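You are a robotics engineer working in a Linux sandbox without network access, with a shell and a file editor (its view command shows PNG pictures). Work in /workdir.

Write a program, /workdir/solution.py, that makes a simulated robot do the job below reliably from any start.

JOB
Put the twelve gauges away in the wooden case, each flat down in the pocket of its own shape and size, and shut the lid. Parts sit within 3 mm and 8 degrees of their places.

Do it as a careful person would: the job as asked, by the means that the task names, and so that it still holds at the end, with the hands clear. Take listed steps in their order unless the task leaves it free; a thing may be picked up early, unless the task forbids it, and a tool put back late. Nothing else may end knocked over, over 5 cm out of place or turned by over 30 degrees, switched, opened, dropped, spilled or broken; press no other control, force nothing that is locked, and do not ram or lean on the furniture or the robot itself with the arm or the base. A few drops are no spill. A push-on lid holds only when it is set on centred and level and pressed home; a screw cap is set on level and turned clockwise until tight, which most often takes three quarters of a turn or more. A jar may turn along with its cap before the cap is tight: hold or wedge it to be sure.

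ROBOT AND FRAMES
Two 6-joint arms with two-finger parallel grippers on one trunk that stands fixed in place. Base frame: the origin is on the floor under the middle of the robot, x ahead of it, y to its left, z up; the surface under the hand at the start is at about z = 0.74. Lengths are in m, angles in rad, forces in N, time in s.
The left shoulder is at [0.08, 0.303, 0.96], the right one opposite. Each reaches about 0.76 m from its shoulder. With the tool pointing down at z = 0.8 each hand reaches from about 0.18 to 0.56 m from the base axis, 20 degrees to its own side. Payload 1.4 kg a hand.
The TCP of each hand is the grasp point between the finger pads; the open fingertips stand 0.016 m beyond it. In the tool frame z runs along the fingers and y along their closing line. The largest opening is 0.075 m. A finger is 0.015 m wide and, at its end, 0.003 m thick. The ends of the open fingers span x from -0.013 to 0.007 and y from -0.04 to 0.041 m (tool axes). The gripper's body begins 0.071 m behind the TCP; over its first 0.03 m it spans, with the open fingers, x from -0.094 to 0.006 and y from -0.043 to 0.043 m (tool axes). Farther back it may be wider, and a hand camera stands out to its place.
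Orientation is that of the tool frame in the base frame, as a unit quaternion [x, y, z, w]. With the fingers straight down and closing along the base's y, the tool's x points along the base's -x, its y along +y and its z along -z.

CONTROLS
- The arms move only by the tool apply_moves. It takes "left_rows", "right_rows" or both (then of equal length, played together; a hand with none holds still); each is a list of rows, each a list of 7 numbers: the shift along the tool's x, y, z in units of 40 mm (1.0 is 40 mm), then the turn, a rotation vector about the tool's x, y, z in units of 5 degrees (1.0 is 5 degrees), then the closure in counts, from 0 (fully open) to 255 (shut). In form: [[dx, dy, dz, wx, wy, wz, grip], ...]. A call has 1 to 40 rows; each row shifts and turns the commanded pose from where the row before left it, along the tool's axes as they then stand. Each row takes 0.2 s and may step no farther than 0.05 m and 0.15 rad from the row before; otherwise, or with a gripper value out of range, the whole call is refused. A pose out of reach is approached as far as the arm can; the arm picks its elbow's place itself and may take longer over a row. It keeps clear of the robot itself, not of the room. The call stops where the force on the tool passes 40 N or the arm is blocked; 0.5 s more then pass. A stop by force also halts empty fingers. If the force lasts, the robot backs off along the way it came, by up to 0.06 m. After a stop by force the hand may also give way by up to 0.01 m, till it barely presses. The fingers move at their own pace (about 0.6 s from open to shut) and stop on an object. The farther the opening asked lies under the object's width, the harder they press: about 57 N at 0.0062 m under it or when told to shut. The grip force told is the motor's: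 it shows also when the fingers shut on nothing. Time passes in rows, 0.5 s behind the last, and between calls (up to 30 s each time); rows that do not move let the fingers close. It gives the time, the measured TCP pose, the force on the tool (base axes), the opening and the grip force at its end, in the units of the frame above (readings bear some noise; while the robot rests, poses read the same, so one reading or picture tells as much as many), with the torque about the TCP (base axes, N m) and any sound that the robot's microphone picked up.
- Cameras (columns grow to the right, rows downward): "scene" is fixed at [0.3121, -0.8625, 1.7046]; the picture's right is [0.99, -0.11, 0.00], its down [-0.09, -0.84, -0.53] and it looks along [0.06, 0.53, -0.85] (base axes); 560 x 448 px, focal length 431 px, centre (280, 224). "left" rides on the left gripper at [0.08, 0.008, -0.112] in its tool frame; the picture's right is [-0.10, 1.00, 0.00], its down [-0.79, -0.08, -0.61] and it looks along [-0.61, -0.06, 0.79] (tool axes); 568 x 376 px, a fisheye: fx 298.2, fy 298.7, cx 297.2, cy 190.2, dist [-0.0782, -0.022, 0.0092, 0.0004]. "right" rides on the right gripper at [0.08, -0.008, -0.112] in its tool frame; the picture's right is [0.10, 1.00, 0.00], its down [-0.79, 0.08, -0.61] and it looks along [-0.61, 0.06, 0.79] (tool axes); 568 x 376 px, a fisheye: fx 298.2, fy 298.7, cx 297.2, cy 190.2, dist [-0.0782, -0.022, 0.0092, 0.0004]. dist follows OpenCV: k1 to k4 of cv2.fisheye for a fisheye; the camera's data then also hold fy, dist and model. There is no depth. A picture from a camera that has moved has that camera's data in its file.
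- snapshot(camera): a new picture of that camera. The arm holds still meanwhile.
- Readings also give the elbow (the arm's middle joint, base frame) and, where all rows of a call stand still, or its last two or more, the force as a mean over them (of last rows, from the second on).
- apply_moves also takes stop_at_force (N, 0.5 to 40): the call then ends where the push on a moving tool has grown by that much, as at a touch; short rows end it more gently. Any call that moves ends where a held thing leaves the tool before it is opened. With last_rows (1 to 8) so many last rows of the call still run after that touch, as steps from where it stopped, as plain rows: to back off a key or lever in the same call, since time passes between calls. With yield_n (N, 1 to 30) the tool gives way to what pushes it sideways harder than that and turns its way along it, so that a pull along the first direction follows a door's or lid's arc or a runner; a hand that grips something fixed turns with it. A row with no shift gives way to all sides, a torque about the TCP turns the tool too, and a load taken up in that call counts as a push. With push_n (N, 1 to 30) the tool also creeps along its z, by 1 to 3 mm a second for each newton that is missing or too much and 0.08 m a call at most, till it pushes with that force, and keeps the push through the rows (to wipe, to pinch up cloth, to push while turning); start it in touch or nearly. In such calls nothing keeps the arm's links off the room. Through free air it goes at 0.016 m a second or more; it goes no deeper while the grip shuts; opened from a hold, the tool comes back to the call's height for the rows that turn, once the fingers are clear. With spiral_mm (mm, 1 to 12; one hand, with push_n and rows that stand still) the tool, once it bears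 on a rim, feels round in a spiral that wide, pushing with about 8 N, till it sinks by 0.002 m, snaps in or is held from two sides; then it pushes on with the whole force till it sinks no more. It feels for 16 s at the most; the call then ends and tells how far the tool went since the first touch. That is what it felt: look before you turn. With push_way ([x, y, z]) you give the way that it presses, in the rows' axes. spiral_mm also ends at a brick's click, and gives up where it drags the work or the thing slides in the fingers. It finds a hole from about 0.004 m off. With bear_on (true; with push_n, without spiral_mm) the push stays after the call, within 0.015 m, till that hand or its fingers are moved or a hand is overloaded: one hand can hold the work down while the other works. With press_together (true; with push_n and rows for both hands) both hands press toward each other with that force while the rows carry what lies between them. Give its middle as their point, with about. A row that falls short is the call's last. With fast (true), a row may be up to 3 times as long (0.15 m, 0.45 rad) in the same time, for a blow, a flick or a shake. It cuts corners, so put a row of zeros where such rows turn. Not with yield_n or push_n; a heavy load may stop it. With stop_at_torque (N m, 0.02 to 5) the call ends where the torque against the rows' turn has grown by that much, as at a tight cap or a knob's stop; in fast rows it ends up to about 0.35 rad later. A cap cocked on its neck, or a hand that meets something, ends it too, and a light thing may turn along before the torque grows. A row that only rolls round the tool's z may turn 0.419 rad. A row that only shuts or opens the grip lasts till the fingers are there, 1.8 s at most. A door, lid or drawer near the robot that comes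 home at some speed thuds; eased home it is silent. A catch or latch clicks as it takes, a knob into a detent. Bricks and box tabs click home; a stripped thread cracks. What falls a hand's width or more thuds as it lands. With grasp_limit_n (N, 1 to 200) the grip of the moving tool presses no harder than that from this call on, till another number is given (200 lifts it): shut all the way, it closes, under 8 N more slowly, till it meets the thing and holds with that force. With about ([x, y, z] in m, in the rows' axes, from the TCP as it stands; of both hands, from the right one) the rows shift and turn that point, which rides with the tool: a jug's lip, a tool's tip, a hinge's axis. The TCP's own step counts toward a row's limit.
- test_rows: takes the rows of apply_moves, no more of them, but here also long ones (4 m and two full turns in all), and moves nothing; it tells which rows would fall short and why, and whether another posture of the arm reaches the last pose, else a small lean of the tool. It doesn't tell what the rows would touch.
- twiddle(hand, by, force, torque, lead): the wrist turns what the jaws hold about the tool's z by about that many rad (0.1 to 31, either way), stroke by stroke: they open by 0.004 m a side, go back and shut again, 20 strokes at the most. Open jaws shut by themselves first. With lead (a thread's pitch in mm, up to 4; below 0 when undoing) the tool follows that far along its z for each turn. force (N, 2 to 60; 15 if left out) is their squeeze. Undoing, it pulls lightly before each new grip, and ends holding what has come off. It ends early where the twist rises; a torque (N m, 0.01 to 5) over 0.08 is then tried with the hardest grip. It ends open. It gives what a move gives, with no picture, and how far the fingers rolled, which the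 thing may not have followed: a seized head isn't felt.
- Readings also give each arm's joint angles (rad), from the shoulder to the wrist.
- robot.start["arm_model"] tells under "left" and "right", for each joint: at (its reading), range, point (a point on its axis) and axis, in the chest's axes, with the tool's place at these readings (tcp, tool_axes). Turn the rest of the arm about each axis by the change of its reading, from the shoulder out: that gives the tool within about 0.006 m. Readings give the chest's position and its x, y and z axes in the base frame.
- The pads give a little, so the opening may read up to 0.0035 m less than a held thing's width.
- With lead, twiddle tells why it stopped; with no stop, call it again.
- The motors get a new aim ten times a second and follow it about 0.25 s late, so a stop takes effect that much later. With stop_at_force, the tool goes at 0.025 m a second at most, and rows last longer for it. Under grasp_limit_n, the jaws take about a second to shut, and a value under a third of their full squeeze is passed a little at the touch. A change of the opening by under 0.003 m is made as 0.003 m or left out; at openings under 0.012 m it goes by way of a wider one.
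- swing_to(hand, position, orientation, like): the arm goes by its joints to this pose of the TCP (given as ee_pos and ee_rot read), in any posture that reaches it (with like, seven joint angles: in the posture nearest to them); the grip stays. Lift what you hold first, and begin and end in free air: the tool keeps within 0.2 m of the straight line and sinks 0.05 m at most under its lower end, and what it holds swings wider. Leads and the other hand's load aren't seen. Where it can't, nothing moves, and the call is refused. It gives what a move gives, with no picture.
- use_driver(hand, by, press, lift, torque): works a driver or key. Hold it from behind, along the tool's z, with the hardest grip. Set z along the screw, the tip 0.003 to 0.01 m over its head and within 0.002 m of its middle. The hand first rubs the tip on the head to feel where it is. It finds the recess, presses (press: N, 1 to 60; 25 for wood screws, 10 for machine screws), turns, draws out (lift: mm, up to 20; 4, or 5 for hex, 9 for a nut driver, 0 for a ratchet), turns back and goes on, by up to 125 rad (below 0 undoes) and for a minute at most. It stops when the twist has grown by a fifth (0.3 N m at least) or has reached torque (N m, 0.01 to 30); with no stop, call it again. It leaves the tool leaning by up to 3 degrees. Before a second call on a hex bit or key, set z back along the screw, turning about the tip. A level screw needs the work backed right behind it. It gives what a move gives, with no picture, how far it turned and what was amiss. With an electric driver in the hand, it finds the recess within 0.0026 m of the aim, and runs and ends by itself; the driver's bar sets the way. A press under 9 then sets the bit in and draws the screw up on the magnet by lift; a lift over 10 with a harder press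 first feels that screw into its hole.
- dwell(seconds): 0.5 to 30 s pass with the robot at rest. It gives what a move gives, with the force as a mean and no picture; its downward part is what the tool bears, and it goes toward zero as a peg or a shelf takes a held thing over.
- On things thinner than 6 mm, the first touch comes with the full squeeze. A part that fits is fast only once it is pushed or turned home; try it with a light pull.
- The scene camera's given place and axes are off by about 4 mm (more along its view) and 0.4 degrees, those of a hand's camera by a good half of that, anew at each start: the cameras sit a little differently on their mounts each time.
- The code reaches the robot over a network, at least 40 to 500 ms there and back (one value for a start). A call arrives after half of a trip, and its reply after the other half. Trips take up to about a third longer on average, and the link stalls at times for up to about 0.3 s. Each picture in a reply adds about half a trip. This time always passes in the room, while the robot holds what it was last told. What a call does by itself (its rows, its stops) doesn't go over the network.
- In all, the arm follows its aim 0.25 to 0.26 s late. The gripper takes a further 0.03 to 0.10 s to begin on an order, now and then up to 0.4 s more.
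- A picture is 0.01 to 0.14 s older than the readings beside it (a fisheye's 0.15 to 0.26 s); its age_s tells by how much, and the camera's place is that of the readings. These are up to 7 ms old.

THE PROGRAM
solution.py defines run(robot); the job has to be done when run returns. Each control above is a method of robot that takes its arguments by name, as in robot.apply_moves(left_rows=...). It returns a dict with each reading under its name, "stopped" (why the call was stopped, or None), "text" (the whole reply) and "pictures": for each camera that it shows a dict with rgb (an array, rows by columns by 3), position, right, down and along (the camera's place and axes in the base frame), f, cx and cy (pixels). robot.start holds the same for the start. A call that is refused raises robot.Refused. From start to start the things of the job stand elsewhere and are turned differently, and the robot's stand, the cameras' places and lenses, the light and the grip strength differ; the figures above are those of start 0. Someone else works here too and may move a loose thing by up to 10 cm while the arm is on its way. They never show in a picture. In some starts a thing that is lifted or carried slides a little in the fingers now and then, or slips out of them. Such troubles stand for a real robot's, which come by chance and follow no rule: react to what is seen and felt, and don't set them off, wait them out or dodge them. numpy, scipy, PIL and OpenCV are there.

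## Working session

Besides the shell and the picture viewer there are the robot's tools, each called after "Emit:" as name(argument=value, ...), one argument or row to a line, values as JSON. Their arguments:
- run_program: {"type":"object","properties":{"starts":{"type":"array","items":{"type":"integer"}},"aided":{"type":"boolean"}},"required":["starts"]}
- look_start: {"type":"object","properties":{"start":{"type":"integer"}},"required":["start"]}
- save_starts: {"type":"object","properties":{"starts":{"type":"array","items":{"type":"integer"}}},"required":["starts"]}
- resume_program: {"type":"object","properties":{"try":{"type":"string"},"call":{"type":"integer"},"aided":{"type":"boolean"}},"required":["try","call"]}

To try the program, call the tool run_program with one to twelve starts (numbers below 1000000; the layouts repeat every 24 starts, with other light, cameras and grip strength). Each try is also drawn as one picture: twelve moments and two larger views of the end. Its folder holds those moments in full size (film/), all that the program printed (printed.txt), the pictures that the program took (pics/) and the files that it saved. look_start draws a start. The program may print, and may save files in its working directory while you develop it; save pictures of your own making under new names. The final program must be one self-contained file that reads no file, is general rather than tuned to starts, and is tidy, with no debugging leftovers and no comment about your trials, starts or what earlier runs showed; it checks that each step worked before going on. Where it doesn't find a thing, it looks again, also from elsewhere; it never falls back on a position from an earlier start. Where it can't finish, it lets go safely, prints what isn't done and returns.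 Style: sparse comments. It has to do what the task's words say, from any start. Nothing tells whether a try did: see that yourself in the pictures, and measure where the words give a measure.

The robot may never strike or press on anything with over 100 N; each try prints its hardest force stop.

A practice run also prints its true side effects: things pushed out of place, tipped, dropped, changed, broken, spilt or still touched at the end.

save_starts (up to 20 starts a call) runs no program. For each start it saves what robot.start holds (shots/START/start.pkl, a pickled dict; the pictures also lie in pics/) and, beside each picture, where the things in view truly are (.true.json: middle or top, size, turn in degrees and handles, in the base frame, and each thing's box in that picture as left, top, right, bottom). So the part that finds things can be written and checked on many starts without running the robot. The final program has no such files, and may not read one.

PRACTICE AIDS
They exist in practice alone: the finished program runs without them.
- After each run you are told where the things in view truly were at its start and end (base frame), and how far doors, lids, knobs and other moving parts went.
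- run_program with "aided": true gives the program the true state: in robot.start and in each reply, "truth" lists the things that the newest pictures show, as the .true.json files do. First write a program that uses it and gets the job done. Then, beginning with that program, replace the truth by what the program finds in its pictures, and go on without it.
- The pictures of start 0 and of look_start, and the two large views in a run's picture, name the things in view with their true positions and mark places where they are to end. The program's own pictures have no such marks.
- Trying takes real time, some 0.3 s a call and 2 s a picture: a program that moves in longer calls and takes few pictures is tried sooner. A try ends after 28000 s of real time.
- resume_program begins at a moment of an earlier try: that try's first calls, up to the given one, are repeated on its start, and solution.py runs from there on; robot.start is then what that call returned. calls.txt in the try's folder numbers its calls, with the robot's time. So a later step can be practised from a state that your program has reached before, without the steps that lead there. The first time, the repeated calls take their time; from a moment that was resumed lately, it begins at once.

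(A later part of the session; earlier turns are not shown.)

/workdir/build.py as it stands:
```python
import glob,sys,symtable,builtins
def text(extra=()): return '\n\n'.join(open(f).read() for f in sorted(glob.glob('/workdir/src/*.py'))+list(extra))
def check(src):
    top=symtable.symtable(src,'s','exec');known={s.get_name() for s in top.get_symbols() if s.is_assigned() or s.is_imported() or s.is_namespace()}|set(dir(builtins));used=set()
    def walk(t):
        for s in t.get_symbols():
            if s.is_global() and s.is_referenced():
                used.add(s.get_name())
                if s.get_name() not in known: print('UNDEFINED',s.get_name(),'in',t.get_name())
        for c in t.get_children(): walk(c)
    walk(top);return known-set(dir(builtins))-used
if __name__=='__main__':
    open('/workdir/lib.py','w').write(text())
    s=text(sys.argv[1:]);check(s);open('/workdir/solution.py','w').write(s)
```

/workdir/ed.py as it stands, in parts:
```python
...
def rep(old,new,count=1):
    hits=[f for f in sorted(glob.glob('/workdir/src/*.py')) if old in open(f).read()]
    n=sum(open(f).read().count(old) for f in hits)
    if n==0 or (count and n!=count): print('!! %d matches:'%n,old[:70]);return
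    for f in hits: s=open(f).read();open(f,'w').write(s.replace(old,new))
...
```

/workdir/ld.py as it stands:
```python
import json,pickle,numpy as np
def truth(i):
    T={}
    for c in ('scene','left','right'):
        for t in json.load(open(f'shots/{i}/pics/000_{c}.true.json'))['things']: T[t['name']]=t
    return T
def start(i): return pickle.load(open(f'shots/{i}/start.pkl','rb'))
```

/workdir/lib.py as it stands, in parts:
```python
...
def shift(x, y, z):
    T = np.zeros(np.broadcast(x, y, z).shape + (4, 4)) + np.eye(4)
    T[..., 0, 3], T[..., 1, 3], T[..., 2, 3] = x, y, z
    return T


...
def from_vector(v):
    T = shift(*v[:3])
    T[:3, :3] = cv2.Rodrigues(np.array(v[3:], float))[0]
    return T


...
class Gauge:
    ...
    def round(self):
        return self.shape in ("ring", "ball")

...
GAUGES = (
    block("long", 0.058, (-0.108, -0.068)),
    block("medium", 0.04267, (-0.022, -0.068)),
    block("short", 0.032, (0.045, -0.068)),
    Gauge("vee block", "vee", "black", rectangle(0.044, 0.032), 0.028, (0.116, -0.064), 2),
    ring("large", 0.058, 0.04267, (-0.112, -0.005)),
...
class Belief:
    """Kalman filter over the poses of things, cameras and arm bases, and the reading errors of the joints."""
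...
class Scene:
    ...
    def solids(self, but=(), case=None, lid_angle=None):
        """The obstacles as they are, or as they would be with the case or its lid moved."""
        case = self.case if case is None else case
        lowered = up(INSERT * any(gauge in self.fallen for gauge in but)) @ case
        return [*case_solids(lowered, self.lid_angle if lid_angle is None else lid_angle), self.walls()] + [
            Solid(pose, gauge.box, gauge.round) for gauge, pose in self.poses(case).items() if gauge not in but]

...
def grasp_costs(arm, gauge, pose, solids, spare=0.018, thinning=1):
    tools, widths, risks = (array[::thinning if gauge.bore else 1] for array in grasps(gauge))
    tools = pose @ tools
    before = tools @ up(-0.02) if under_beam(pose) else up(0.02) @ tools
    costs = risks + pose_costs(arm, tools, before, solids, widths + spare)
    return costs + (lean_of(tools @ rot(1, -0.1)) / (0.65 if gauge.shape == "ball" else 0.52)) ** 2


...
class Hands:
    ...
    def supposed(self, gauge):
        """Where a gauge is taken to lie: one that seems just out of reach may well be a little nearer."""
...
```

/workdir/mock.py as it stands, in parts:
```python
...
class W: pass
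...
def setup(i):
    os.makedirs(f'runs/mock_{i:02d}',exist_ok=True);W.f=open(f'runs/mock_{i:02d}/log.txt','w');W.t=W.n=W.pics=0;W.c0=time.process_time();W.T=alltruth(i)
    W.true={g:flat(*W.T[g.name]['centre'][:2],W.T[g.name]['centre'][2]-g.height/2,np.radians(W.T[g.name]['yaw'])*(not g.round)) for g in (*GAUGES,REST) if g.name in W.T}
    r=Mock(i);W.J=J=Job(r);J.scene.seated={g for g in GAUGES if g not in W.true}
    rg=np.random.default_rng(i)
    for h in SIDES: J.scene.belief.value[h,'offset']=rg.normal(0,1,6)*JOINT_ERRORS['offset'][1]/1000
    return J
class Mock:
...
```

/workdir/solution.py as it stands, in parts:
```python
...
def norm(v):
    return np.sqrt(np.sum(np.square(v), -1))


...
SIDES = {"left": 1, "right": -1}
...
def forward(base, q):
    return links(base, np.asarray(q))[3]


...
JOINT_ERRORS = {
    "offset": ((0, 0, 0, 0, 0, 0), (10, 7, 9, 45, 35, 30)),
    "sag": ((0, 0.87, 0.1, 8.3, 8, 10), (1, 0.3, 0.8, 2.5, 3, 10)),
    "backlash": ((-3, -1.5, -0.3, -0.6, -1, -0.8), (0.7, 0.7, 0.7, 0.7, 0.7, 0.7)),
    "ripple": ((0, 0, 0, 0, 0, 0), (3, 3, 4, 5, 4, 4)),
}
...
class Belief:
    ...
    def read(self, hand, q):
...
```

```bash
cd /workdir && cat runs/mock_14/log.txt runs/mock_15/log.txt; cat src/b_kinematics.py src/c_belief.py src/f_arm.py
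```

```text
   2.0     ends [70 60]
   2.0 CRASH ~~~~~~^^
  File "/workdir/lib.py", line 1764, in park
    arm.travel(self.space(arm), PARKED[arm.side])
    ~~~~~~~~~~^^^^^^^^^^^^^^^^^^^^^^^^^^^^^^^^^^^
  File "/workdir/lib.py", line 1645, in travel
    self.send(self.commands([self.q, *find_path(space, self.q, goal)], pace, space))
                                      ~~~~~~~~~^^^^^^^^^^^^^^^^^^^^^
  File "/workdir/lib.py", line 1462, in find_path
    if free(start, goal, MARGIN):
       ~~~~^^^^^^^^^^^^^^^^^^^^^
  File "/workdir/lib.py", line 1459, in free
    away = np.maximum(norm(forward(side, q)[:, None, :3, 3] - places) - 0.02, 0)
                                   ^^^^
NameError: name 'side' is not defined. Did you mean: 'slice'?

   2.0 == prepare [-5 -19 -400] cpu 8
   2.0 == angle gauge right tilt -8 cost 5.3 [300 -240] cpu 10
   2.0     ends [-5 60]
   2.0 CRASH ^^^^^^^^
  File "/workdir/lib.py", line 1764, in park
    arm.travel(self.space(arm), PARKED[arm.side])
    ~~~~~~~~~~^^^^^^^^^^^^^^^^^^^^^^^^^^^^^^^^^^^
  File "/workdir/lib.py", line 1645, in travel
    self.send(self.commands([self.q, *find_path(space, self.q, goal)], pace, space))
                                      ~~~~~~~~~^^^^^^^^^^^^^^^^^^^^^
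  File "/workdir/lib.py", line 1462, in find_path
    if free(start, goal, MARGIN):
       ~~~~^^^^^^^^^^^^^^^^^^^^^
  File "/workdir/lib.py", line 1459, in free
    away = np.maximum(norm(forward(side, q)[:, None, :3, 3] - places) - 0.02, 0)
                                   ^^^^
NameError: name 'side' is not defined. Did you mean: 'slice'?

# ---------------------------------------------------------------- kinematics

SIDES = {"left": 1, "right": -1}
SHOULDER = np.array([0.06, 0.3, 0.96])
UPPER_ARM, FOREARM, ELBOW_BEND, WRIST = 0.264, 0.25224, 0.24018, 0.0739
WRIST_TO_TCP = np.array([0.044, 0.0, 0.1664])
JOINT_LOW = np.array([-1.7, -0.8, 0.52, -1.47, -1.42, -1.99])
JOINT_HIGH = np.array([1.7, 1.95, 2.75, 1.47, 1.42, 1.99])
JOINT_SLACK = np.array([0.2, 0.05, 0.08, 0.035, 0.07, 0.035])
JOINT_STOPS = np.array([[-2.0, -1.2, 0.26, -1.53, -1.53, -2.053], [2.0, 2.05, 2.9, 1.53, 1.53, 2.053]])
PARKED = {side: np.array([0.35 * side, -0.35, 1.95, 1.25, 0.0, 0.0]) for side in SIDES.values()}
WIDE = 0.075
PINCH = np.array([-0.001, 0.0, 0.008])
LENS = np.array([0.08, 0.0, -0.112])
FINGERTIP = np.array([[-0.011, 0.0, 0.015], [0.006, 0.0, 0.015]])


def links(base, q):
    """Frames of the upper arm, forearm, wrist and tool."""
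    upper = base @ rot(2, q[..., 0]) @ shift(0.02, 0, 0) @ rot(1, q[..., 1])
    fore = upper @ up(UPPER_ARM) @ rot(1, q[..., 2] - ELBOW_BEND)
    wrist = fore @ up(FOREARM) @ rot(1, q[..., 3] + ELBOW_BEND)
    tool = wrist @ up(WRIST) @ rot(0, q[..., 4]) @ rot(2, q[..., 5]) @ shift(*WRIST_TO_TCP)
    return upper, fore, wrist, tool


def forward(base, q):
    return links(base, np.asarray(q))[3]


def inverse(base, T):
    """Joint angles for tool poses; a pose out of reach gives an elbow beyond its limit."""
    T = inv(base) @ T
    w = T[..., :3, 3] - T[..., :3, :3] @ WRIST_TO_TCP
    swing = np.arctan2(w[..., 1], w[..., 0])
    R = rot(2, -swing) @ T
    pitch = np.arctan2(R[..., 0, 2], R[..., 2, 2]) % (2 * np.pi)
    out = norm(w[..., :2]) - 0.02 - WRIST * np.sin(pitch)
    rise = w[..., 2] - WRIST * np.cos(pitch)
    cosine = (out ** 2 + rise ** 2 - UPPER_ARM ** 2 - FOREARM ** 2) / (2 * UPPER_ARM * FOREARM)
    bend = np.arccos(np.clip(cosine, -1, 1))
    lift = np.arctan2(out, rise) - np.arctan2(FOREARM * np.sin(bend), UPPER_ARM + FOREARM * np.cos(bend))
    elbow = bend + ELBOW_BEND
    return np.stack([swing, lift, elbow, pitch - lift - elbow, -np.arcsin(np.clip(R[..., 1, 2], -1, 1)),
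                     np.arctan2(R[..., 1, 0], R[..., 1, 1])], -1)


def leverage(q):
    """How the tool's place moves with each joint."""
    places = forward(np.eye(4), q[..., None, :] + 1e-5 * np.eye(7, 6))[..., :3, 3]
    return 1e5 * (places[..., :6, :] - places[..., 6:, :])


def aim(yaw, tilt, bank=0.0):
    """Tool pose about its pinch point: fingers down, then tilted toward `yaw` and banked sideways."""
    return rot(2, yaw) @ rot(0, bank) @ rot(1, np.pi - np.asarray(tilt)) @ shift(*-PINCH)


def grid(*axes):
    return [a.ravel() for a in np.meshgrid(*axes, indexing="ij")]


# ---------------------------------------------------------------- clearance

LINK_BALLS = (
    np.array([[0, 0, 0.13, 0.045], [0, 0, 0.2, 0.047], [0, 0, 0.264, 0.055]]),
    np.array([[-0.05, 0, 0.05, 0.05], [-0.036, 0, 0.105, 0.043], [-0.024, 0, 0.155, 0.042],
              [-0.012, 0, 0.205, 0.044]]),
    np.array([[0, 0, 0, 0.046], [-0.07, 0, 0.072, 0.049], [0, 0, 0.06, 0.04]]),
)
HAND_BALLS = np.array([
    [-0.044, 0, -0.125, 0.038], [-0.074, 0.026, -0.082, 0.029], [-0.074, -0.026, -0.082, 0.029],
    [-0.014, 0.026, -0.082, 0.029], [-0.014, -0.026, -0.082, 0.029], [0.008, 0, -0.122, 0.014],
    [0.032, 0, -0.121, 0.014], [0.056, 0, -0.12, 0.014], [0.086, 0, -0.12, 0.021]])
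# x, distance from the pad, z, radius
FINGER_BALLS = np.array([
    [0.002, 0.001, 0.0125, 0.0035], [0.003, 0.002, 0.0, 0.0035], [-0.01, 0.002, 0.0, 0.0035],
    [0.002, 0.004, -0.015, 0.006], [-0.02, 0.004, -0.015, 0.006], [-0.001, 0.008, -0.032, 0.01],
    [-0.03, 0.006, -0.032, 0.01], [-0.005, 0.012, -0.055, 0.017], [-0.031, 0.012, -0.057, 0.016],
    [-0.057, 0.011, -0.059, 0.016], [-0.083, 0.01, -0.062, 0.016]])
TRUNK_BOXES = (((-0.08, -0.435, 0.785), (0.168, 0.435, 0.848)), ((-0.08, -0.04, 0.8), (0.01, 0.04, 1.8)),
               ((0.01, 0.25, 0.8), (0.125, 0.35, 1.01)), ((0.01, -0.35, 0.8), (0.125, -0.25, 1.01)))


def arm_balls(base, q, opening, load=None):
    """Centres and radii of balls that cover the arm and what it holds."""
    fingers = [(FINGER_BALLS + [0, opening / 2, 0, 0]) * [1, s, 1, 1] for s in (1, -1)]
    groups = LINK_BALLS + (np.vstack([HAND_BALLS, *fingers] + ([] if load is None else [load])),)
    centres = [carry(frame, group[:, :3]) for frame, group in zip(links(base, q), groups)]
    return np.concatenate(centres, -2), np.concatenate([group[:, 3] for group in groups])


def load_balls(gauge, in_hand):
    if gauge.shape == "ball":
        return np.c_[carry(in_hand, np.array([[0, 0, gauge.radius]])), gauge.radius]
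    outline = gauge.outline[::3] if gauge.round else gauge.outline
    points = np.c_[outline - 0.006 * unit(outline), np.full(len(outline), 0.008)]
    return np.c_[carry(in_hand, points), np.full(len(points), 0.008)]


@dataclass
class Solid:
    """A box, or the upright cylinder inside it."""
    frame: np.ndarray
    box: tuple
    round: bool = False

    def distance(self, points):
        low, high = np.array(self.box)
        local = np.abs(carry(inv(self.frame), points.reshape(-1, 3)) - (low + high) / 2).T
        if self.round:
            local[0], local[1] = np.hypot(local[0], local[1]), -1
        gap = local - (high - low)[:, None] / 2
        outside = np.sqrt(np.sum(np.maximum(gap, 0) ** 2, 0))
        return (outside + np.minimum(gap.max(0), 0)).reshape(points.shape[:-1])

    def corners(self):
        return carry(self.frame, corners(*self.box))


@dataclass
class Walls:
    outline: np.ndarray

    def distance(self, points):
        return inset(self.outline, points)


def case_solids(case, lid_angle):
    lid = case @ lid_frame(lid_angle)
    return [Solid(case, CASE_BOX), Solid(lid, LID_BOX), Solid(lid, TAB_BOX)]


TRUNK = [Solid(np.eye(4), box) for box in TRUNK_BOXES]


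class Space:
    """What one arm has to keep clear of."""

    def __init__(self, arm, solids, opening, load=None, other_q=None):
        self.arm, self.solids, self.opening, self.load = arm, solids, opening, load
        self.other_arm = arm_balls(arm.other.base, PARKED[-arm.side] if other_q is None else other_q, WIDE)

    def gaps(self, q):
        """Distances of the arm from the table and from everything else."""
        centres, radii = arm_balls(self.arm.base, q, self.opening, self.load)
        others, sizes = self.other_arm
        squares = np.sum(centres ** 2, -1)[..., None] + np.sum(others ** 2, -1) - 2 * centres @ others.T
        nearest = np.min([solid.distance(centres) for solid in self.solids]
                         + [(np.sqrt(np.abs(squares)) - sizes).min(2) - 0.025], 0)
        # The robot guards its own body by the joints' readings, not by their true angles.
        as_read = arm_balls(self.arm.nominal, q - self.arm.usual_error, self.opening, self.load)[0]
        nearest[:, 3:] = np.min([nearest[:, 3:], TRUNK[0].distance(as_read[:, 3:]) - 0.005]
                                + [solid.distance(centres[:, 3:]) for solid in TRUNK], 0)
        own = norm(centres[:, 10:, None] - centres[:, None, :6]) - radii[:6]
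        nearest[:, 10:] = np.minimum(nearest[:, 10:], own.min(2) + 0.012)
        return (centres[..., 2] - radii).min(1) - TABLE, (nearest - radii).min(1)

    def clearance(self, q):
        return np.minimum(*self.gaps(q))

    def headroom(self, q):
        """Clearance for travel, which keeps well above whatever lies on the table."""
        table, rest = self.gaps(q)
        return np.minimum(0.38 * table, rest)
# ---------------------------------------------------------------- estimation

# Mean and spread, in mrad, of the terms by which a joint's true angle differs from its reading.
JOINT_ERRORS = {
    "offset": ((0, 0, 0, 0, 0, 0), (10, 7, 9, 45, 35, 30)),
    "sag": ((0, 0.87, 0.1, 8.3, 8, 10), (1, 0.3, 0.8, 2.5, 3, 10)),
    "backlash": ((-3, -1.5, -0.3, -0.6, -1, -0.8), (0.7, 0.7, 0.7, 0.7, 0.7, 0.7)),
    "ripple": ((0, 0, 0, 0, 0, 0), (3, 3, 4, 5, 4, 4)),
}
# Mean and spread of the shift and tilt by which an arm's base stands off its nominal place.
BASE_ERROR = np.array([(-1, 0, -3.2, -1, -15, 0), (1, 1.2, 1.5, 4, 6, 0)]) / 1000
ZEROING_POSTURE = inverse(np.eye(4), shift(0.3, 0, -0.16) @ aim(0, 0))
LINK_MASSES = ((1.47, (0, 0, 0.132)), (0.98, (0, 0, 0.126)), (0.87, (0, 0, 0.064)), (0.7, (-0.04, 0, -0.09)))


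def adjoint(T):
    R = T[:3, :3]
    return np.block([[R, np.cross(T[:3, 3], R.T).T], [np.zeros((3, 3)), R]])


def gravity_torque(q):
    frames = links(np.eye(4), q[..., None, :] + 1e-5 * np.eye(7, 6))
    energy = sum(mass * frame[..., 2, :] @ (*at, 1) for (mass, at), frame in zip(LINK_MASSES, frames))
    return 9.81e5 * (energy[..., 6:] - energy[..., :6])


def on_table(position, turn, height=0.0):
    return np.array([position, position, height, 0, 0, turn])


class Belief:
    """Kalman filter over the poses of things, cameras and arm bases, and the reading errors of the joints."""

    def __init__(self):
        self.slot, self.value, self.parent = {}, {}, {}
        self.reading, self.heading, self.force = {}, {}, {}
        self.P = np.zeros((0, 0))
        for hand, side in SIDES.items():
            self.heading[hand], self.force[hand] = np.zeros(6), np.zeros(3)
            for term, (mean, spread) in JOINT_ERRORS.items():
                self.put((hand, term), np.array(mean) / 1000, np.array(spread) / 1000)
            self.put((hand, "base"), shift(*SHOULDER * [1, side, 1]) @ from_vector(BASE_ERROR[0]), BASE_ERROR[1])
            # The tool's place reads true in one posture, so there the base makes up for the joints' offsets.
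            tied = np.eye(len(self.P))[self.slot[hand, "base"]]
            tied[:3, self.slot[hand, "offset"]] = -leverage(ZEROING_POSTURE).T
            self.recast((hand, "base"), tied)

    def put(self, name, value, spread, parent=None):
        if name not in self.slot:
            self.slot[name] = slice(len(self.P), len(self.P) + 6)
            self.P = np.pad(self.P, (0, 6))
        self.value[name], self.parent[name] = value, parent
        self.P[self.slot[name]] = self.P[:, self.slot[name]] = 0
        self.loosen(name, spread)

    def loosen(self, name, spread):
        self.P[self.slot[name], self.slot[name]] += np.diag(np.square(spread)) if np.ndim(spread) == 1 else spread

    def recast(self, name, H):
        change = np.eye(len(self.P))
        change[self.slot[name]] = H
        self.P = change @ self.P @ change.T

    def read(self, hand, q):
        step = np.abs(q - self.reading.get(hand, q))
        self.reading[hand] = q
        kept = np.exp(-step / 0.4 - np.minimum(5 * step, 0.03))
        slot = self.slot[hand, "ripple"]
        self.value[hand, "ripple"] *= kept
        self.P[slot] *= kept[:, None]
        self.P[:, slot] *= kept
        self.loosen((hand, "ripple"), np.sqrt(1 - kept ** 2) * JOINT_ERRORS["ripple"][1] / 1000)

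    def exerted(self, hand, q):
        """Joint torques that go into the force which the tool is meant to exert."""
        return leverage(q) @ self.force[hand]

    def factors(self, hand, q, heading):
        return {"offset": 1, "sag": gravity_torque(q) - self.exerted(hand, q), "backlash": heading, "ripple": 1}

    def error(self, hand, q, heading=0):
        return sum(self.value[hand, term] * factor for term, factor in self.factors(hand, q, heading).items())

    def joints(self, hand):
        return self.reading[hand] + self.error(hand, self.reading[hand], self.heading[hand])

    def pose(self, name):
        if name is None:
            return np.eye(4)
        if name in SIDES:
            return forward(self.value[name, "base"], self.joints(name))
        return self.pose(self.parent[name]) @ self.value[name]

    def twists(self, name):
        """How a frame moves in the room with each entry of the state."""
        J = np.zeros((6, len(self.P)))
        if name in SIDES:
            J = self.twists((name, "base"))
            nudged = forward(self.value[name, "base"], self.joints(name) + 1e-6 * np.eye(6))
            screws = to_vector(nudged @ inv(self.pose(name))).T / 1e-6
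            for term, factor in self.factors(name, self.reading[name], self.heading[name]).items():
                J[:, self.slot[name, term]] = screws * factor
        elif name is not None:
            J = self.twists(self.parent[name])
            J[:, self.slot[name]] = adjoint(self.pose(name))
        return J

    def relative(self, name, viewer):
        T = self.pose(name)
        return inv(self.pose(viewer)) @ T, adjoint(inv(T)) @ (self.twists(name) - self.twists(viewer))

    def attach(self, name, parent):
        T, H = self.relative(name, parent)
        self.recast(name, H)
        self.value[name], self.parent[name] = T, parent

    def correct(self, H, surprise, noise):
        gain = np.linalg.solve(H @ self.P @ H.T + noise, H @ self.P).T
        step = gain @ surprise
        self.P -= gain @ H @ self.P
        self.P = (self.P + self.P.T) / 2
        for name, slot in self.slot.items():
            value = self.value[name]
            self.value[name] = value + step[slot] if value.ndim == 1 else value @ from_vector(step[slot])
# ---------------------------------------------------------------- moving an arm

ROW_UNITS = np.repeat([0.04, np.radians(5)], 3)
ROW_GRAIN = np.repeat([0.0001, 0.001], 3)
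FRICTION = np.array([0.006, 0.0075, 0.011, 0.0055, 0.0096, 0.007])
LOAD_FRICTION = np.array([0, 0.0015, 0, 0, 0, 0])
DROOP = np.array([0, 0.0004, 0.0006, 0, 0, 0])
STIFFNESS = np.array([80, 80, 80, 10, 10, 10])
RUN_UP = np.array([0.01, 0.015, 0.015, 0.02, 0.022, 0.02])
WRIST_LEAD = np.array([0, 0, 0, 1.0, 1.0, 1.0])
USUAL_TORQUE = gravity_torque(np.array([0, 0.7, 1.3, 0.9, 0, 0]))
FOLDED = np.array([[0, -0.6, 1.7, 1.2, 0, 0], [0, -0.3, 1.3, 1.3, 0, 0], [0, 0.1, 0.9, 1.3, 0, 0]])
MARGIN = 0.025


def joint_line(a, b, step=0.025):
    return np.linspace(a, b, int(np.max(np.abs(b - a) * [1, 1, 1, 0.6, 0.5, 0.3]) / step) + 2)


def between(marks, values, at):
    return np.stack([np.interp(at, marks, column) for column in values.T], -1)


def effort(base, a, b):
    reach = norm(forward(base, a)[..., :3, 3] - forward(base, b)[..., :3, 3])
    return reach + 0.12 * norm(a - b)


def waypoints(arm, ends, count):
    """Joint angles worth passing through: just off either end, raised above them, and at random between."""
    poses = forward(arm.base, ends)
    exits = [move for d in (0.025, 0.05, 0.09, 0.15) for move in (up(d) @ poses, poses @ up(-d))]
    folded = np.vstack([PARKED[arm.side], FOLDED])
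    lifted = [end + share * (folded - end) * [0, 1, 1, 1, 1, 0] for end in ends for share in (0.3, 0.6, 1)]
    mixed = ends[0] + RANDOM.uniform(-0.3, 1.3, (count, 1)).clip(0, 1) * (ends[1] - ends[0])
    mixed += RANDOM.random((count, 1)) ** 2 * (RANDOM.choice(folded, count) - mixed) * [0, 1, 1, 1, 1, 0]
    mixed += RANDOM.normal(0, 1, (count, 6)) * RANDOM.uniform(0.03, 0.4, (count, 1))
    return np.vstack([inverse(arm.base, np.vstack(exits)), *lifted, mixed])


def find_path(space, start, goal):
    """A short chain of free joint-space lines; the margin narrows only toward its two ends."""
    arm, ends = space.arm, np.array([start, goal])
    places, room = forward(arm.base, ends)[:, :3, 3], np.minimum(space.headroom(ends), MARGIN)
    room = room - 0.3 * np.abs(room) - 0.0005

    def free(a, b, margin):
        q = joint_line(a, b)
        away = np.maximum(norm(forward(side, q)[:, None, :3, 3] - places) - 0.02, 0)
        return np.all(space.headroom(q) >= np.minimum(margin, (room + 6 * margin * away).min(1)))

    if free(start, goal, MARGIN):
        return ends[1:]
    for count, margin in ((40, MARGIN), (150, MARGIN / 2), (300, MARGIN / 4)):
        nodes = np.clip(waypoints(arm, ends, count), *arm.limits)
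        nodes = np.vstack([ends, nodes[space.headroom(nodes) > max(room.min(), 0.004)]])
        costs = effort(arm.base, nodes[:, None], nodes) + 0.03 + 6 * np.maximum(MARGIN - space.headroom(nodes), 0)
        checked = set()
        for _ in range(count + 100):
            before = dijkstra(costs, indices=0, return_predecessors=True)[1]
            if before[1] < 0:
                break
            chain = [1]
            while chain[0]:
                chain.insert(0, before[chain[0]])
            for a, b in sorted(zip(chain, chain[1:]), key=min):
                if (a, b) not in checked and not free(nodes[a], nodes[b], margin):
                    costs[:, [a, b]] += 0.15
                    costs[a, b] = costs[b, a] = np.inf
                    break
                checked.add((a, b))
            else:
                return nodes[chain[1:]]
    raise Trouble("no free way for the arm")


class Arm:
    """Takes true joint angles and allows for reading errors, friction and the slow wrist."""

    def __init__(self, robot, name, belief):
        self.robot, self.name, self.side, self.belief = robot, name, SIDES[name], belief
        self.camera, self.nominal, self.other = name + " camera", shift(*SHOULDER * [1, self.side, 1]), None
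        self.note(robot.start)
        self.wanted, self.command = self.reading, forward(self.nominal, self.reading)
        self.asked_opening, self.run_up = self.opening, None

    def note(self, reply):
        T = shift(*reply[self.name + "_ee_pos"])
        T[:3, :3] = Rotation.from_quat(reply[self.name + "_ee_rot"]).as_matrix()
        self.belief.read(self.name, inverse(self.nominal, T))
        self.opening = reply[self.name + "_opening"]

    @property
    def base(self):
        return self.belief.value[self.name, "base"]

    @property
    def reading(self):
        return self.belief.reading[self.name]

    @property
    def q(self):
        return self.belief.joints(self.name)

    @property
    def pose(self):
        return self.belief.pose(self.name)

    @property
    def aimed(self):
        """Where the last move should have ended, by what is known now."""
        return forward(self.base, self.q + self.wanted - self.reading)

    @property
    def usual_error(self):
        value = self.belief.value
        return value[self.name, "offset"] + value[self.name, "sag"] * USUAL_TORQUE

    @property
    def limits(self):
        return JOINT_LOW + np.maximum(self.usual_error, -0.04), JOINT_HIGH + np.minimum(self.usual_error, 0.04)

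    def reaches(self, q, slack=0.0):
        low, high = self.limits
        return np.all((q > low - slack) & (q < high + slack), -1)

    def solve(self, pose):
        """Joint angles for a pose; at the joints' limits the tool keeps its place and leans instead."""
        if np.ndim(pose) > 2:
            return np.array([self.solve(one) for one in pose])
        low, high = self.limits + np.outer([-1, 1], JOINT_SLACK)
        q = inverse(self.base, pose)
        if self.reaches(q, JOINT_SLACK):
            return q
        nearest = least_squares(lambda q: to_vector(inv(pose) @ forward(self.base, q)) * np.repeat([1000, 25], 3),
                                np.clip(q, low, high), bounds=(low, high), max_nfev=25)
        if norm(nearest.fun) > 6:
            raise Trouble("out of reach")
        return nearest.x

    def send(self, commands):
        """Play commanded joint angles as rows, which the robot takes in steps of 0.1 mm."""
        commands = np.vstack([inverse(self.nominal, self.command), np.clip(commands, *JOINT_STOPS)])
        poses = forward(self.nominal, commands)
        steps = to_vector(inv(poses[:-1]) @ poses[1:])
        counts = np.maximum(norm(steps[:, :3]) / 0.048, norm(steps[:, 3:]) / 0.144).astype(int) + 1
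        rows, grip = [], round(np.clip(255 * (1 - self.asked_opening / WIDE), 0, 255))
        commands = between(np.r_[0, np.cumsum(counts)], commands, np.arange(counts.sum()) + 1)
        for pose in forward(self.nominal, commands):
            step = np.round(to_vector(inv(self.command) @ pose) / ROW_GRAIN) * ROW_GRAIN
            self.command = self.command @ from_vector(step)
            rows.append([*(step / ROW_UNITS).tolist(), grip])
        for first in range(0, len(rows), 40):
            reply = self.robot.apply_moves(**{self.name + "_rows": rows[first:first + 40]})
            self.note(reply)
            if reply["stopped"] or "out of reach" in reply["text"]:
                self.hold_here()
                raise Trouble(reply["stopped"] or "out of reach")

    def settle(self):
        for _ in range(8):
            before = forward(self.nominal, self.reading)
            self.note(self.robot.dwell(seconds=0.5))
            log('    settle', norm((forward(self.nominal, self.reading) - before)[:3, 3]).round(4) * 1e3)
            if norm((forward(self.nominal, self.reading) - before)[:3, 3]) < 0.0005:
                return

    def hold_here(self):
        """Let the arm rest where it is, which also makes its commanded pose known."""
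        self.wanted = q = self.reading
        self.command, s = forward(self.nominal, q), -self.side
        like = [s * q[0], q[1], 0.0, q[2], q[3], s * q[4] + np.pi / 2, s * q[5]]
        with contextlib.suppress(self.robot.Refused):
            self.note(self.robot.swing_to(
                hand=self.name, position=self.command[:3, 3].tolist(), like=[float(angle) for angle in like],
                orientation=Rotation.from_matrix(self.command[:3, :3]).as_quat().tolist()))

    def commands(self, path, pace, space=None, heading=None):
        """Commands that take the arm along a path of joint angles, gently at its ends and where space is tight."""
        dense = np.vstack([joint_line(a, b, 0.05) for a, b in zip(path, path[1:])])
        if space:
            gaps = space.clearance(dense)
            pace = np.clip(np.minimum(gaps[:-1], gaps[1:]) / 0.07, 0.15, pace)
        poses = forward(self.nominal, dense)
        steps = to_vector(inv(poses[:-1]) @ poses[1:])
        lengths = np.max([norm(steps[:, :3]) / 0.042, norm(steps[:, 3:]) / 0.125,
                          np.abs(np.diff(dense, axis=0)).max(1) / 0.16], 0)
        durations = np.maximum(lengths / np.maximum(pace, 0.25), norm(steps[:, :3]) / 0.042 / pace)
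        marks = np.r_[0, np.cumsum(durations + 1e-9)]
        count = int(marks[-1] + min(marks[-1], 2.5)) + 1
        speeds = np.minimum(np.minimum(np.arange(count) + 1, 0.8 * (count - np.arange(count))), 3)
        rows = between(marks, dense, np.r_[0, np.cumsum(speeds)] * marks[-1] / speeds.sum())
        moves = np.diff(rows, axis=0)
        headings = [self.belief.heading[self.name]]
        for move in moves:
            headings.append(np.where(np.abs(move) > 0.0005 / count, np.sign(move), headings[-1]))
        headings = np.array(headings[1:] if heading is None else [heading] * count)
        wanted = rows[1:] - self.belief.error(self.name, rows[1:] - self.q + self.reading, headings)
        torques = gravity_torque(wanted)
        commands = wanted + headings * (FRICTION + LOAD_FRICTION * np.abs(torques)) - DROOP * torques
        commands += self.belief.exerted(self.name, wanted) / STIFFNESS
        self.belief.heading[self.name], self.wanted = headings[-1], wanted[-1]
        return np.vstack([commands + WRIST_LEAD * moves, commands[-1]])

    def follow(self, path, pace=1.0):
        self.send(self.commands([self.q, *path], pace))

    def slide(self, goal, pace=0.3):
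        start = self.pose
        turn = to_vector(inv(start) @ goal) * [0, 0, 0, 1, 1, 1]
        self.follow(self.solve([shift(*(u * (goal - start)[:3, 3])) @ start @ from_vector(u * turn)
                                for u in np.arange(1, 7) / 6]), pace)

    def approach(self, goal, away, beyond=0.0, pace=0.03):
        """Come to a pose with a run-up on every joint, so that friction acts alike each time."""
        offsets = np.r_[1, 0.003 / norm(away), 0, -beyond / 2 / norm(away), -beyond / norm(away)]
        q = self.solve(shift(*np.outer(away, offsets)) @ goal)
        if self.run_up is None:
            self.run_up = np.where(q[2] - q[1] < -1e-4, -1, 1)
        way = self.run_up
        q[0] -= way * np.maximum(RUN_UP - way * (q[1] - q[0]), 0)
        rise = max(unit(away) @ (away + (goal - self.pose)[:3, 3]) - 0.006, 0)
        lifted = self.solve(shift(*unit(away) * rise) @ self.pose)
        self.send(np.vstack([self.commands([self.q, lifted, q[0]], 0.25), self.commands(q, pace, heading=way)]))

    def push_on(self, move):
        """Carry the command further, whether or not the tool has kept up with it."""
        step = self.solve(move @ self.pose) - self.solve(self.pose)
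        self.wanted = self.wanted + step
        self.send(inverse(self.nominal, self.command) + np.outer(np.arange(1, 8).clip(0, 5) / 5, step))

    def travel(self, space, goal, pace=1.0):
        self.run_up = None
        log('    ends', space.clearance(np.array([self.q, goal])) * 1e3)
        self.send(self.commands([self.q, *find_path(space, self.q, goal)], pace, space))

    def exert(self, force=(0, 0, 0)):
        self.belief.force[self.name] = np.array(force, float)

    def jaws(self, opening):
        self.asked_opening = min(opening, WIDE)
        for _ in range(2):
            with contextlib.suppress(Trouble):
                return self.send([inverse(self.nominal, self.command)] * 2)
```

```bash
cd /workdir && python3 - <<'E'
from ed import *
rep("norm(forward(side, q)[:, None","norm(forward(arm.base, q)[:, None")
E
cat > undef.py <<'E'
import symtable,builtins,sys
src=open(sys.argv[1]).read();top=symtable.symtable(src,'x','exec')
G={s.get_name() for s in top.get_symbols() if s.is_assigned() or s.is_imported() or s.is_namespace()}|set(dir(builtins))
def walk(t):
    for s in t.get_symbols():
        if s.is_global() and s.is_referenced() and s.get_name() not in G: print('undefined',s.get_name(),'in',t.get_name())
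    for c in t.get_children(): walk(c)
walk(top)
E
python3 final.py; python3 undef.py solution.py; grep -n "forward(\|inverse(\|arm_balls(\|links(" src/h_case.py src/d_*.py dev/*.py | cut -c1-170; (timeout 520 python3 mock.py 14 15 21 22 23 0 2>&1 | tail -20)
```

```text
unused {'TO_FELT', 'run'}
2665 lines; long: []
dev/r2.py:4:        T=flat(*shoulder(a.side)[:2],0,.15*a.side)@shift(r,0,.85)@aim(0,tilt);q=inverse(a.side,T);a.follow([q]);down=inverse(a.side,up(-.01)@T)-q
dev/r2.py:10:                g=q+rng.normal(0,.003,6);f(g);E.append((forward(a.side,a.reading)-forward(a.side,g))[:3,3]@rot(2,.15*a.side)[:3,:3]*1e3);Q.append((a.reading-
14 seated 11 lid 0 off 0 t 1002 pics 109 cpu 75 moves 17 lid 4 slide 0 troubles 0 
15 seated 12 lid 0 off 3 t 703 pics 80 cpu 41 moves 14 lid 1 slide 2 troubles 0 
21 seated 12 lid 0 off 3 t 965 pics 105 cpu 121 moves 16 lid 4 slide 2 troubles 0 
22 seated 12 lid 0 off 4 t 1153 pics 125 cpu 167 moves 17 lid 8 slide 2 troubles 0 
23 seated 12 lid 0 off 0 t 742 pics 79 cpu 50 moves 13 lid 3 slide 0 troubles 0 
 0 seated 12 lid 0 off 0 t 809 pics 92 cpu 54 moves 14 lid 6 slide 0 troubles 0 
```

```bash
cd /workdir && grep "==" runs/mock_14/log.txt | cut -c1-150; grep "^14" mock.out mock_old.out; python3 -c "
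import ld
for k,t in ld.truth(14).items(): print(k,[round(x,3) for x in t['centre']],t['yaw'])"
```

```text
  88.0 == prepare [0 0 0] cpu 13 -angle gauge
  88.0 == lid right [112 46] 0.04 [90 -197 20]
 125.2 == lid left [46 0] 0.05 [0 -224 14]
 178.2 == vee block right tilt -16 cost 5.3 [260 40] cpu 23
 218.2 == angle gauge right tilt 8 cost 5.7 [400 60] cpu 25
 259.6 == lid left [0 107] 0.05 [0 -224 14]
 306.0 == large master sphere left tilt 0 cost 3.9 [240 -100] cpu 44
 349.6 == large master sphere right tilt 0 cost 1.2 None cpu 47
 396.7 == long gauge block left tilt -8 cost 8.7 [340 160] cpu 49
 435.9 == long gauge block right tilt 28 cost 6.0 None cpu 50
 476.0 == large ring gauge right tilt 24 cost 5.6 None cpu 50
 521.1 == medium gauge block right tilt -16 cost 3.6 None cpu 53
 574.8 == medium ring gauge left tilt -4 cost 5.0 [240 -80] cpu 55
 614.0 == medium ring gauge right tilt -16 cost 2.3 None cpu 56
 656.3 == small ring gauge right tilt -12 cost 2.1 None cpu 57
 703.0 == vee block right tilt -12 cost 2.1 None cpu 60
 737.3 == angle gauge right tilt -16 cost 2.3 None cpu 60
 784.6 == hexagon gauge left tilt -8 cost 4.8 [320 60] cpu 61
 822.0 == hexagon gauge right tilt -12 cost 2.2 None cpu 62
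 862.7 == medium master sphere right tilt 0 cost 1.4 None cpu 64
 904.8 == small master sphere right tilt 0 cost 3.1 None cpu 67
 942.5 == prepare [0 0 0] cpu 69
 942.5 == prepare [0 0 0] cpu 69
 942.5 == lid left [107 0] 0.05 [0 -224 14]
mock.out:14 seated 11 lid 0 off 0 t 1020 pics 108 cpu 49 moves 17 lid 4 slide 0 troubles 0 
gauge case [0.485, -0.11, 0.756] -171.0
long gauge block [0.302, 0.36, 0.752] 29.0
medium gauge block [0.295, -0.298, 0.752] -143.0
short gauge block [0.173, 0.191, 0.752] -158.0
vee block [0.205, -0.249, 0.754] 162.0
large ring gauge [0.249, -0.463, 0.752] 81.0
medium ring gauge [0.341, 0.276, 0.752] 177.0
small ring gauge [0.3, -0.378, 0.752] -28.0
hexagon gauge [0.246, 0.277, 0.752] 44.0
angle gauge [0.372, -0.29, 0.752] 34.0
large master sphere [0.44, 0.402, 0.761] 91.0
medium master sphere [0.23, 0.116, 0.757] -77.0
small master sphere [0.49, 0.096, 0.754] 82.0Traceback (most recent call last):
  File "<string>", line 3, in <module>
    for k,t in ld.truth(14).items(): print(k,[round(x,3) for x in t['centre']],t['yaw'])
                                                                               ~^^^^^^^
KeyError: 'yaw'
```

```bash
cd /workdir && cat > t82.py <<'E'
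import sys
exec(open('mock.py').read().split("if __name__")[0])
np.set_printoptions(formatter={"float":lambda x:"%.1f"%x})
for i,name in ((14,'short gauge block'),(23,'medium gauge block'),(15,'medium master sphere'),(22,'short gauge block')):
    res=[]
    for seed in range(24):
        J=setup(i);S=J.scene;B=Belief();rg=np.random.default_rng(seed)
        step=rg.multivariate_normal(np.zeros(len(B.P)),B.P)
        for n,sl in B.slot.items():
            v=B.value[n];S.belief.value[n]=v+step[sl]*(n[1]=='offset') if v.ndim==1 else v@from_vector(step[sl])
        g=[g for g in GAUGES if g.name==name][0];S.table=np.array([[-.2,-1],[1.2,-1],[1.2,1],[-.2,1]]);S.lying[g]=W.true[g]
        S.belief.value['case']=shift(3,0,0)
        p=J.hands.supposed(g)
        res.append(min(grasp_costs(a,g,p,S.solids([g])).min() for a in J.hands.arms))
    print(i,name,W.true[g][:2,3]*1e3,np.array(res))
E
python3 t82.py
```

```text
14 short gauge block [173.0 191.0] [3.3 3.4 2.9 2.9 3.8 3.2 2.6 3.4 3.8 3.0 3.8 3.3 3.4 2.9 2.6 3.9 3.4 3.4 3.4 3.1 3.4 2.6 3.6 2.9]
23 medium gauge block [737.0 -168.0] [3.9 4.2 3.9 2.9 3.9 3.4 6.1 4.1 3.4 3.9 3.5 6.1 5.4 2.9 3.8 3.5 4.8 3.9 3.4 4.5 5.4 6.3 3.4 4.0]
15 medium master sphere [737.0 174.0] [3.0 3.1 3.1 5.8 2.7 2.4 4.1 3.0 2.4 2.8 2.4 2.8 2.9 5.2 3.2 2.4 2.5 4.1 2.8 2.8 2.8 3.5 2.5 3.1]
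22 short gauge block [652.0 -19.0] [3.1 3.2 2.9 2.4 3.1 2.9 3.8 3.3 2.7 3.1 2.9 3.9 3.5 2.5 2.9 2.8 3.5 2.9 2.6 3.4 3.5 4.0 2.9 3.1]
```

```bash
cd /workdir && python3 - <<'E'
s=open('mock.py').read()
s=s.replace("""    for h in SIDES: J.scene.belief.value[h,'offset']=rg.normal(0,1,6)*JOINT_ERRORS['offset'][1]/1000
""","""    B=Belief();step=rg.multivariate_normal(np.zeros(len(B.P)),B.P)
    for n,sl in B.slot.items():
        v=B.value[n];J.scene.belief.value[n]=v+step[sl]*(n[1]=='offset') if v.ndim==1 else v@from_vector(step[sl])
""")
open('mock.py','w').write(s)
E
timeout 400 python3 mock.py 14 5; cat dev/hook.py dev/r1.py; python3 build.py dev/hook.py dev/r1.py; python3 undef.py solution.py
```

```text
14 seated 12 lid 0 off 0 t 1060 pics 118 cpu 78 moves 17 lid 6 slide 0 troubles 0 
 5 seated 12 lid 0 off 0 t 738 pics 80 cpu 48 moves 15 lid 2 slide 0 troubles 0 
import pickle as _pk, copy as _copy, time as _time, traceback as _tb, os as _os
cv2.setNumThreads(1)
np.set_printoptions(linewidth=220,suppress=True,precision=1)
_LOG=[None,0.0,0,None]
def log(*a):
    if _LOG[0] is None: _LOG[0]=open('log.txt','w')
    print('%6.1f'%_LOG[1],*a,file=_LOG[0],flush=True)
class Spy:
    def __init__(s,robot):
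        s.r=robot;s.start=robot.start;s.Refused=robot.Refused;s.truth={};s.n=0;s.f=open('calls.pkl','wb');s.see(robot.start);_LOG[3]=s;_pk.dump(('start',{},robot.start),s.f)
    def see(s,r):
        for t in r.get('truth') or []: s.truth[t['name']]=t
        if 't' in r: _LOG[1]=r['t']
    def __getattr__(s,k):
        def f(**kw):
            s.n+=1
            if _LOG[1]>LIMIT[0] or len(_TR)>LIMIT[1]: raise SystemError('cut off')
            try: r=getattr(s.r,k)(**kw)
            except s.Refused as e: log('REFUSED',k,str(e)[:200]);raise
            s.see(r);s.last=r;_pk.dump((k,kw,{a:b for a,b in r.items() if a!='pictures'}),s.f);s.f.flush()
            if r.get('stopped'): log('STOPPED call',s.n,r['stopped'])
            for l in r['text'].split('\n'):
                if k!='snapshot' and l and not l.startswith(('t:','left_','right_','chest','left joints','right joints','stops so','hardest press','stopped in')): log('TEXT',l[:200])
            return r
        return f
_snap=Scene.develop
def _spysnap(self,camera,data=None):
    data=data or self.robot.snapshot(camera=camera)['pictures'][camera]
    _LOG[2]+=1;_os.makedirs('st',exist_ok=True)
    r=self.robot;self.robot=None
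    for a in self.arms.values(): a.robot=None
    _pk.dump(dict(cam=camera,data=data,truth=dict(r.truth),call=r.n,belief=vars(self.belief),arms={n:{k:v for k,v in vars(a).items() if k not in ('belief','other')} for n,a in self.arms.items()},
        lying={g.name:p for g,p in self.lying.items()},seated=[g.name for g in self.seated],held=self.held and self.held.name,table=self.table,finds=[({g.name:v for g,v in f.votes.items()},{g.name:v for g,v in f.poses.items()},f.weight,f.sharpest) for f in self.finds],tv=self.table_votes.astype(np.float16),ff=dict(self.finger_fits)),open('st/%03d.pkl'%_LOG[2],'wb'))
    self.robot=r
    for a in self.arms.values(): a.robot=r
    log('   pic',_LOG[2],camera,'call',r.n)
    return _snap(self,camera,data)
Scene.develop=_spysnap
_acc=Scene.accept
def _spyacc(self,picture,name,fit,*a):
    log('     fit',name,'%d/%d'%(fit.matched,fit.visible),fit.deviation*1e3);return _acc(self,picture,name,fit,*a)
Scene.accept=_spyacc
def true_pose(g):
    t=_LOG[3].truth.get(g.name)
    return t and flat(*t['centre'][:2],t['centre'][2]-g.height/2,np.radians(t['yaw'])*(not g.round))
def true_case():
    c=_LOG[3].truth['gauge case'];return flat(*c['centre'][:2],RIM,np.radians(c['yaw']))
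LIMIT=[2600,20];_TR=[]
def where(t):
    _TR.append(t);return str(t)[:70]+' @'+'>'.join(f.name for f in _tb.extract_tb(t.__traceback__)[1:])
ab=lambda g:''.join(w[0] for w in g.name.split())
def true_offset(g,seat):
    return true_pose(g) is not None and 'gauge case' in _LOG[3].truth and to_vector(inv(true_case()@seat)@true_pose(g))[:3]*1e3
def report(S):
    for g in S.unseated+[REST]:
        Q=true_pose(g)
        if g not in S.lying: out.append('-'+ab(g));continue
        if Q is None: continue
        Q=S.case@inv(true_case())@Q;d=norm((Q-S.lying[g])[:3,3])*1e3;y=0 if g.round else abs(np.degrees(wrap(yaw_of(Q)-yaw_of(S.lying[g]),2*np.pi/g.turns)))
        if d>12 or y>10: out.append('!%s %.0fmm %.0fdeg'%(ab(g),d,y))
    return ' '.join(out)
_run=run;_J=[];_ji=Job.__init__
def _jinit(s,r): _ji(s,r);_J.append(s)
Job.__init__=_jinit
def run(robot):
    try: _run(Spy(robot))
    except Exception: log('CRASH',_tb.format_exc());print('CRASH',len(_J[0].scene.seated))
    J=_J[0];log('== end',len(J.scene.seated),np.degrees(J.scene.lid_angle),report(J.scene))
```

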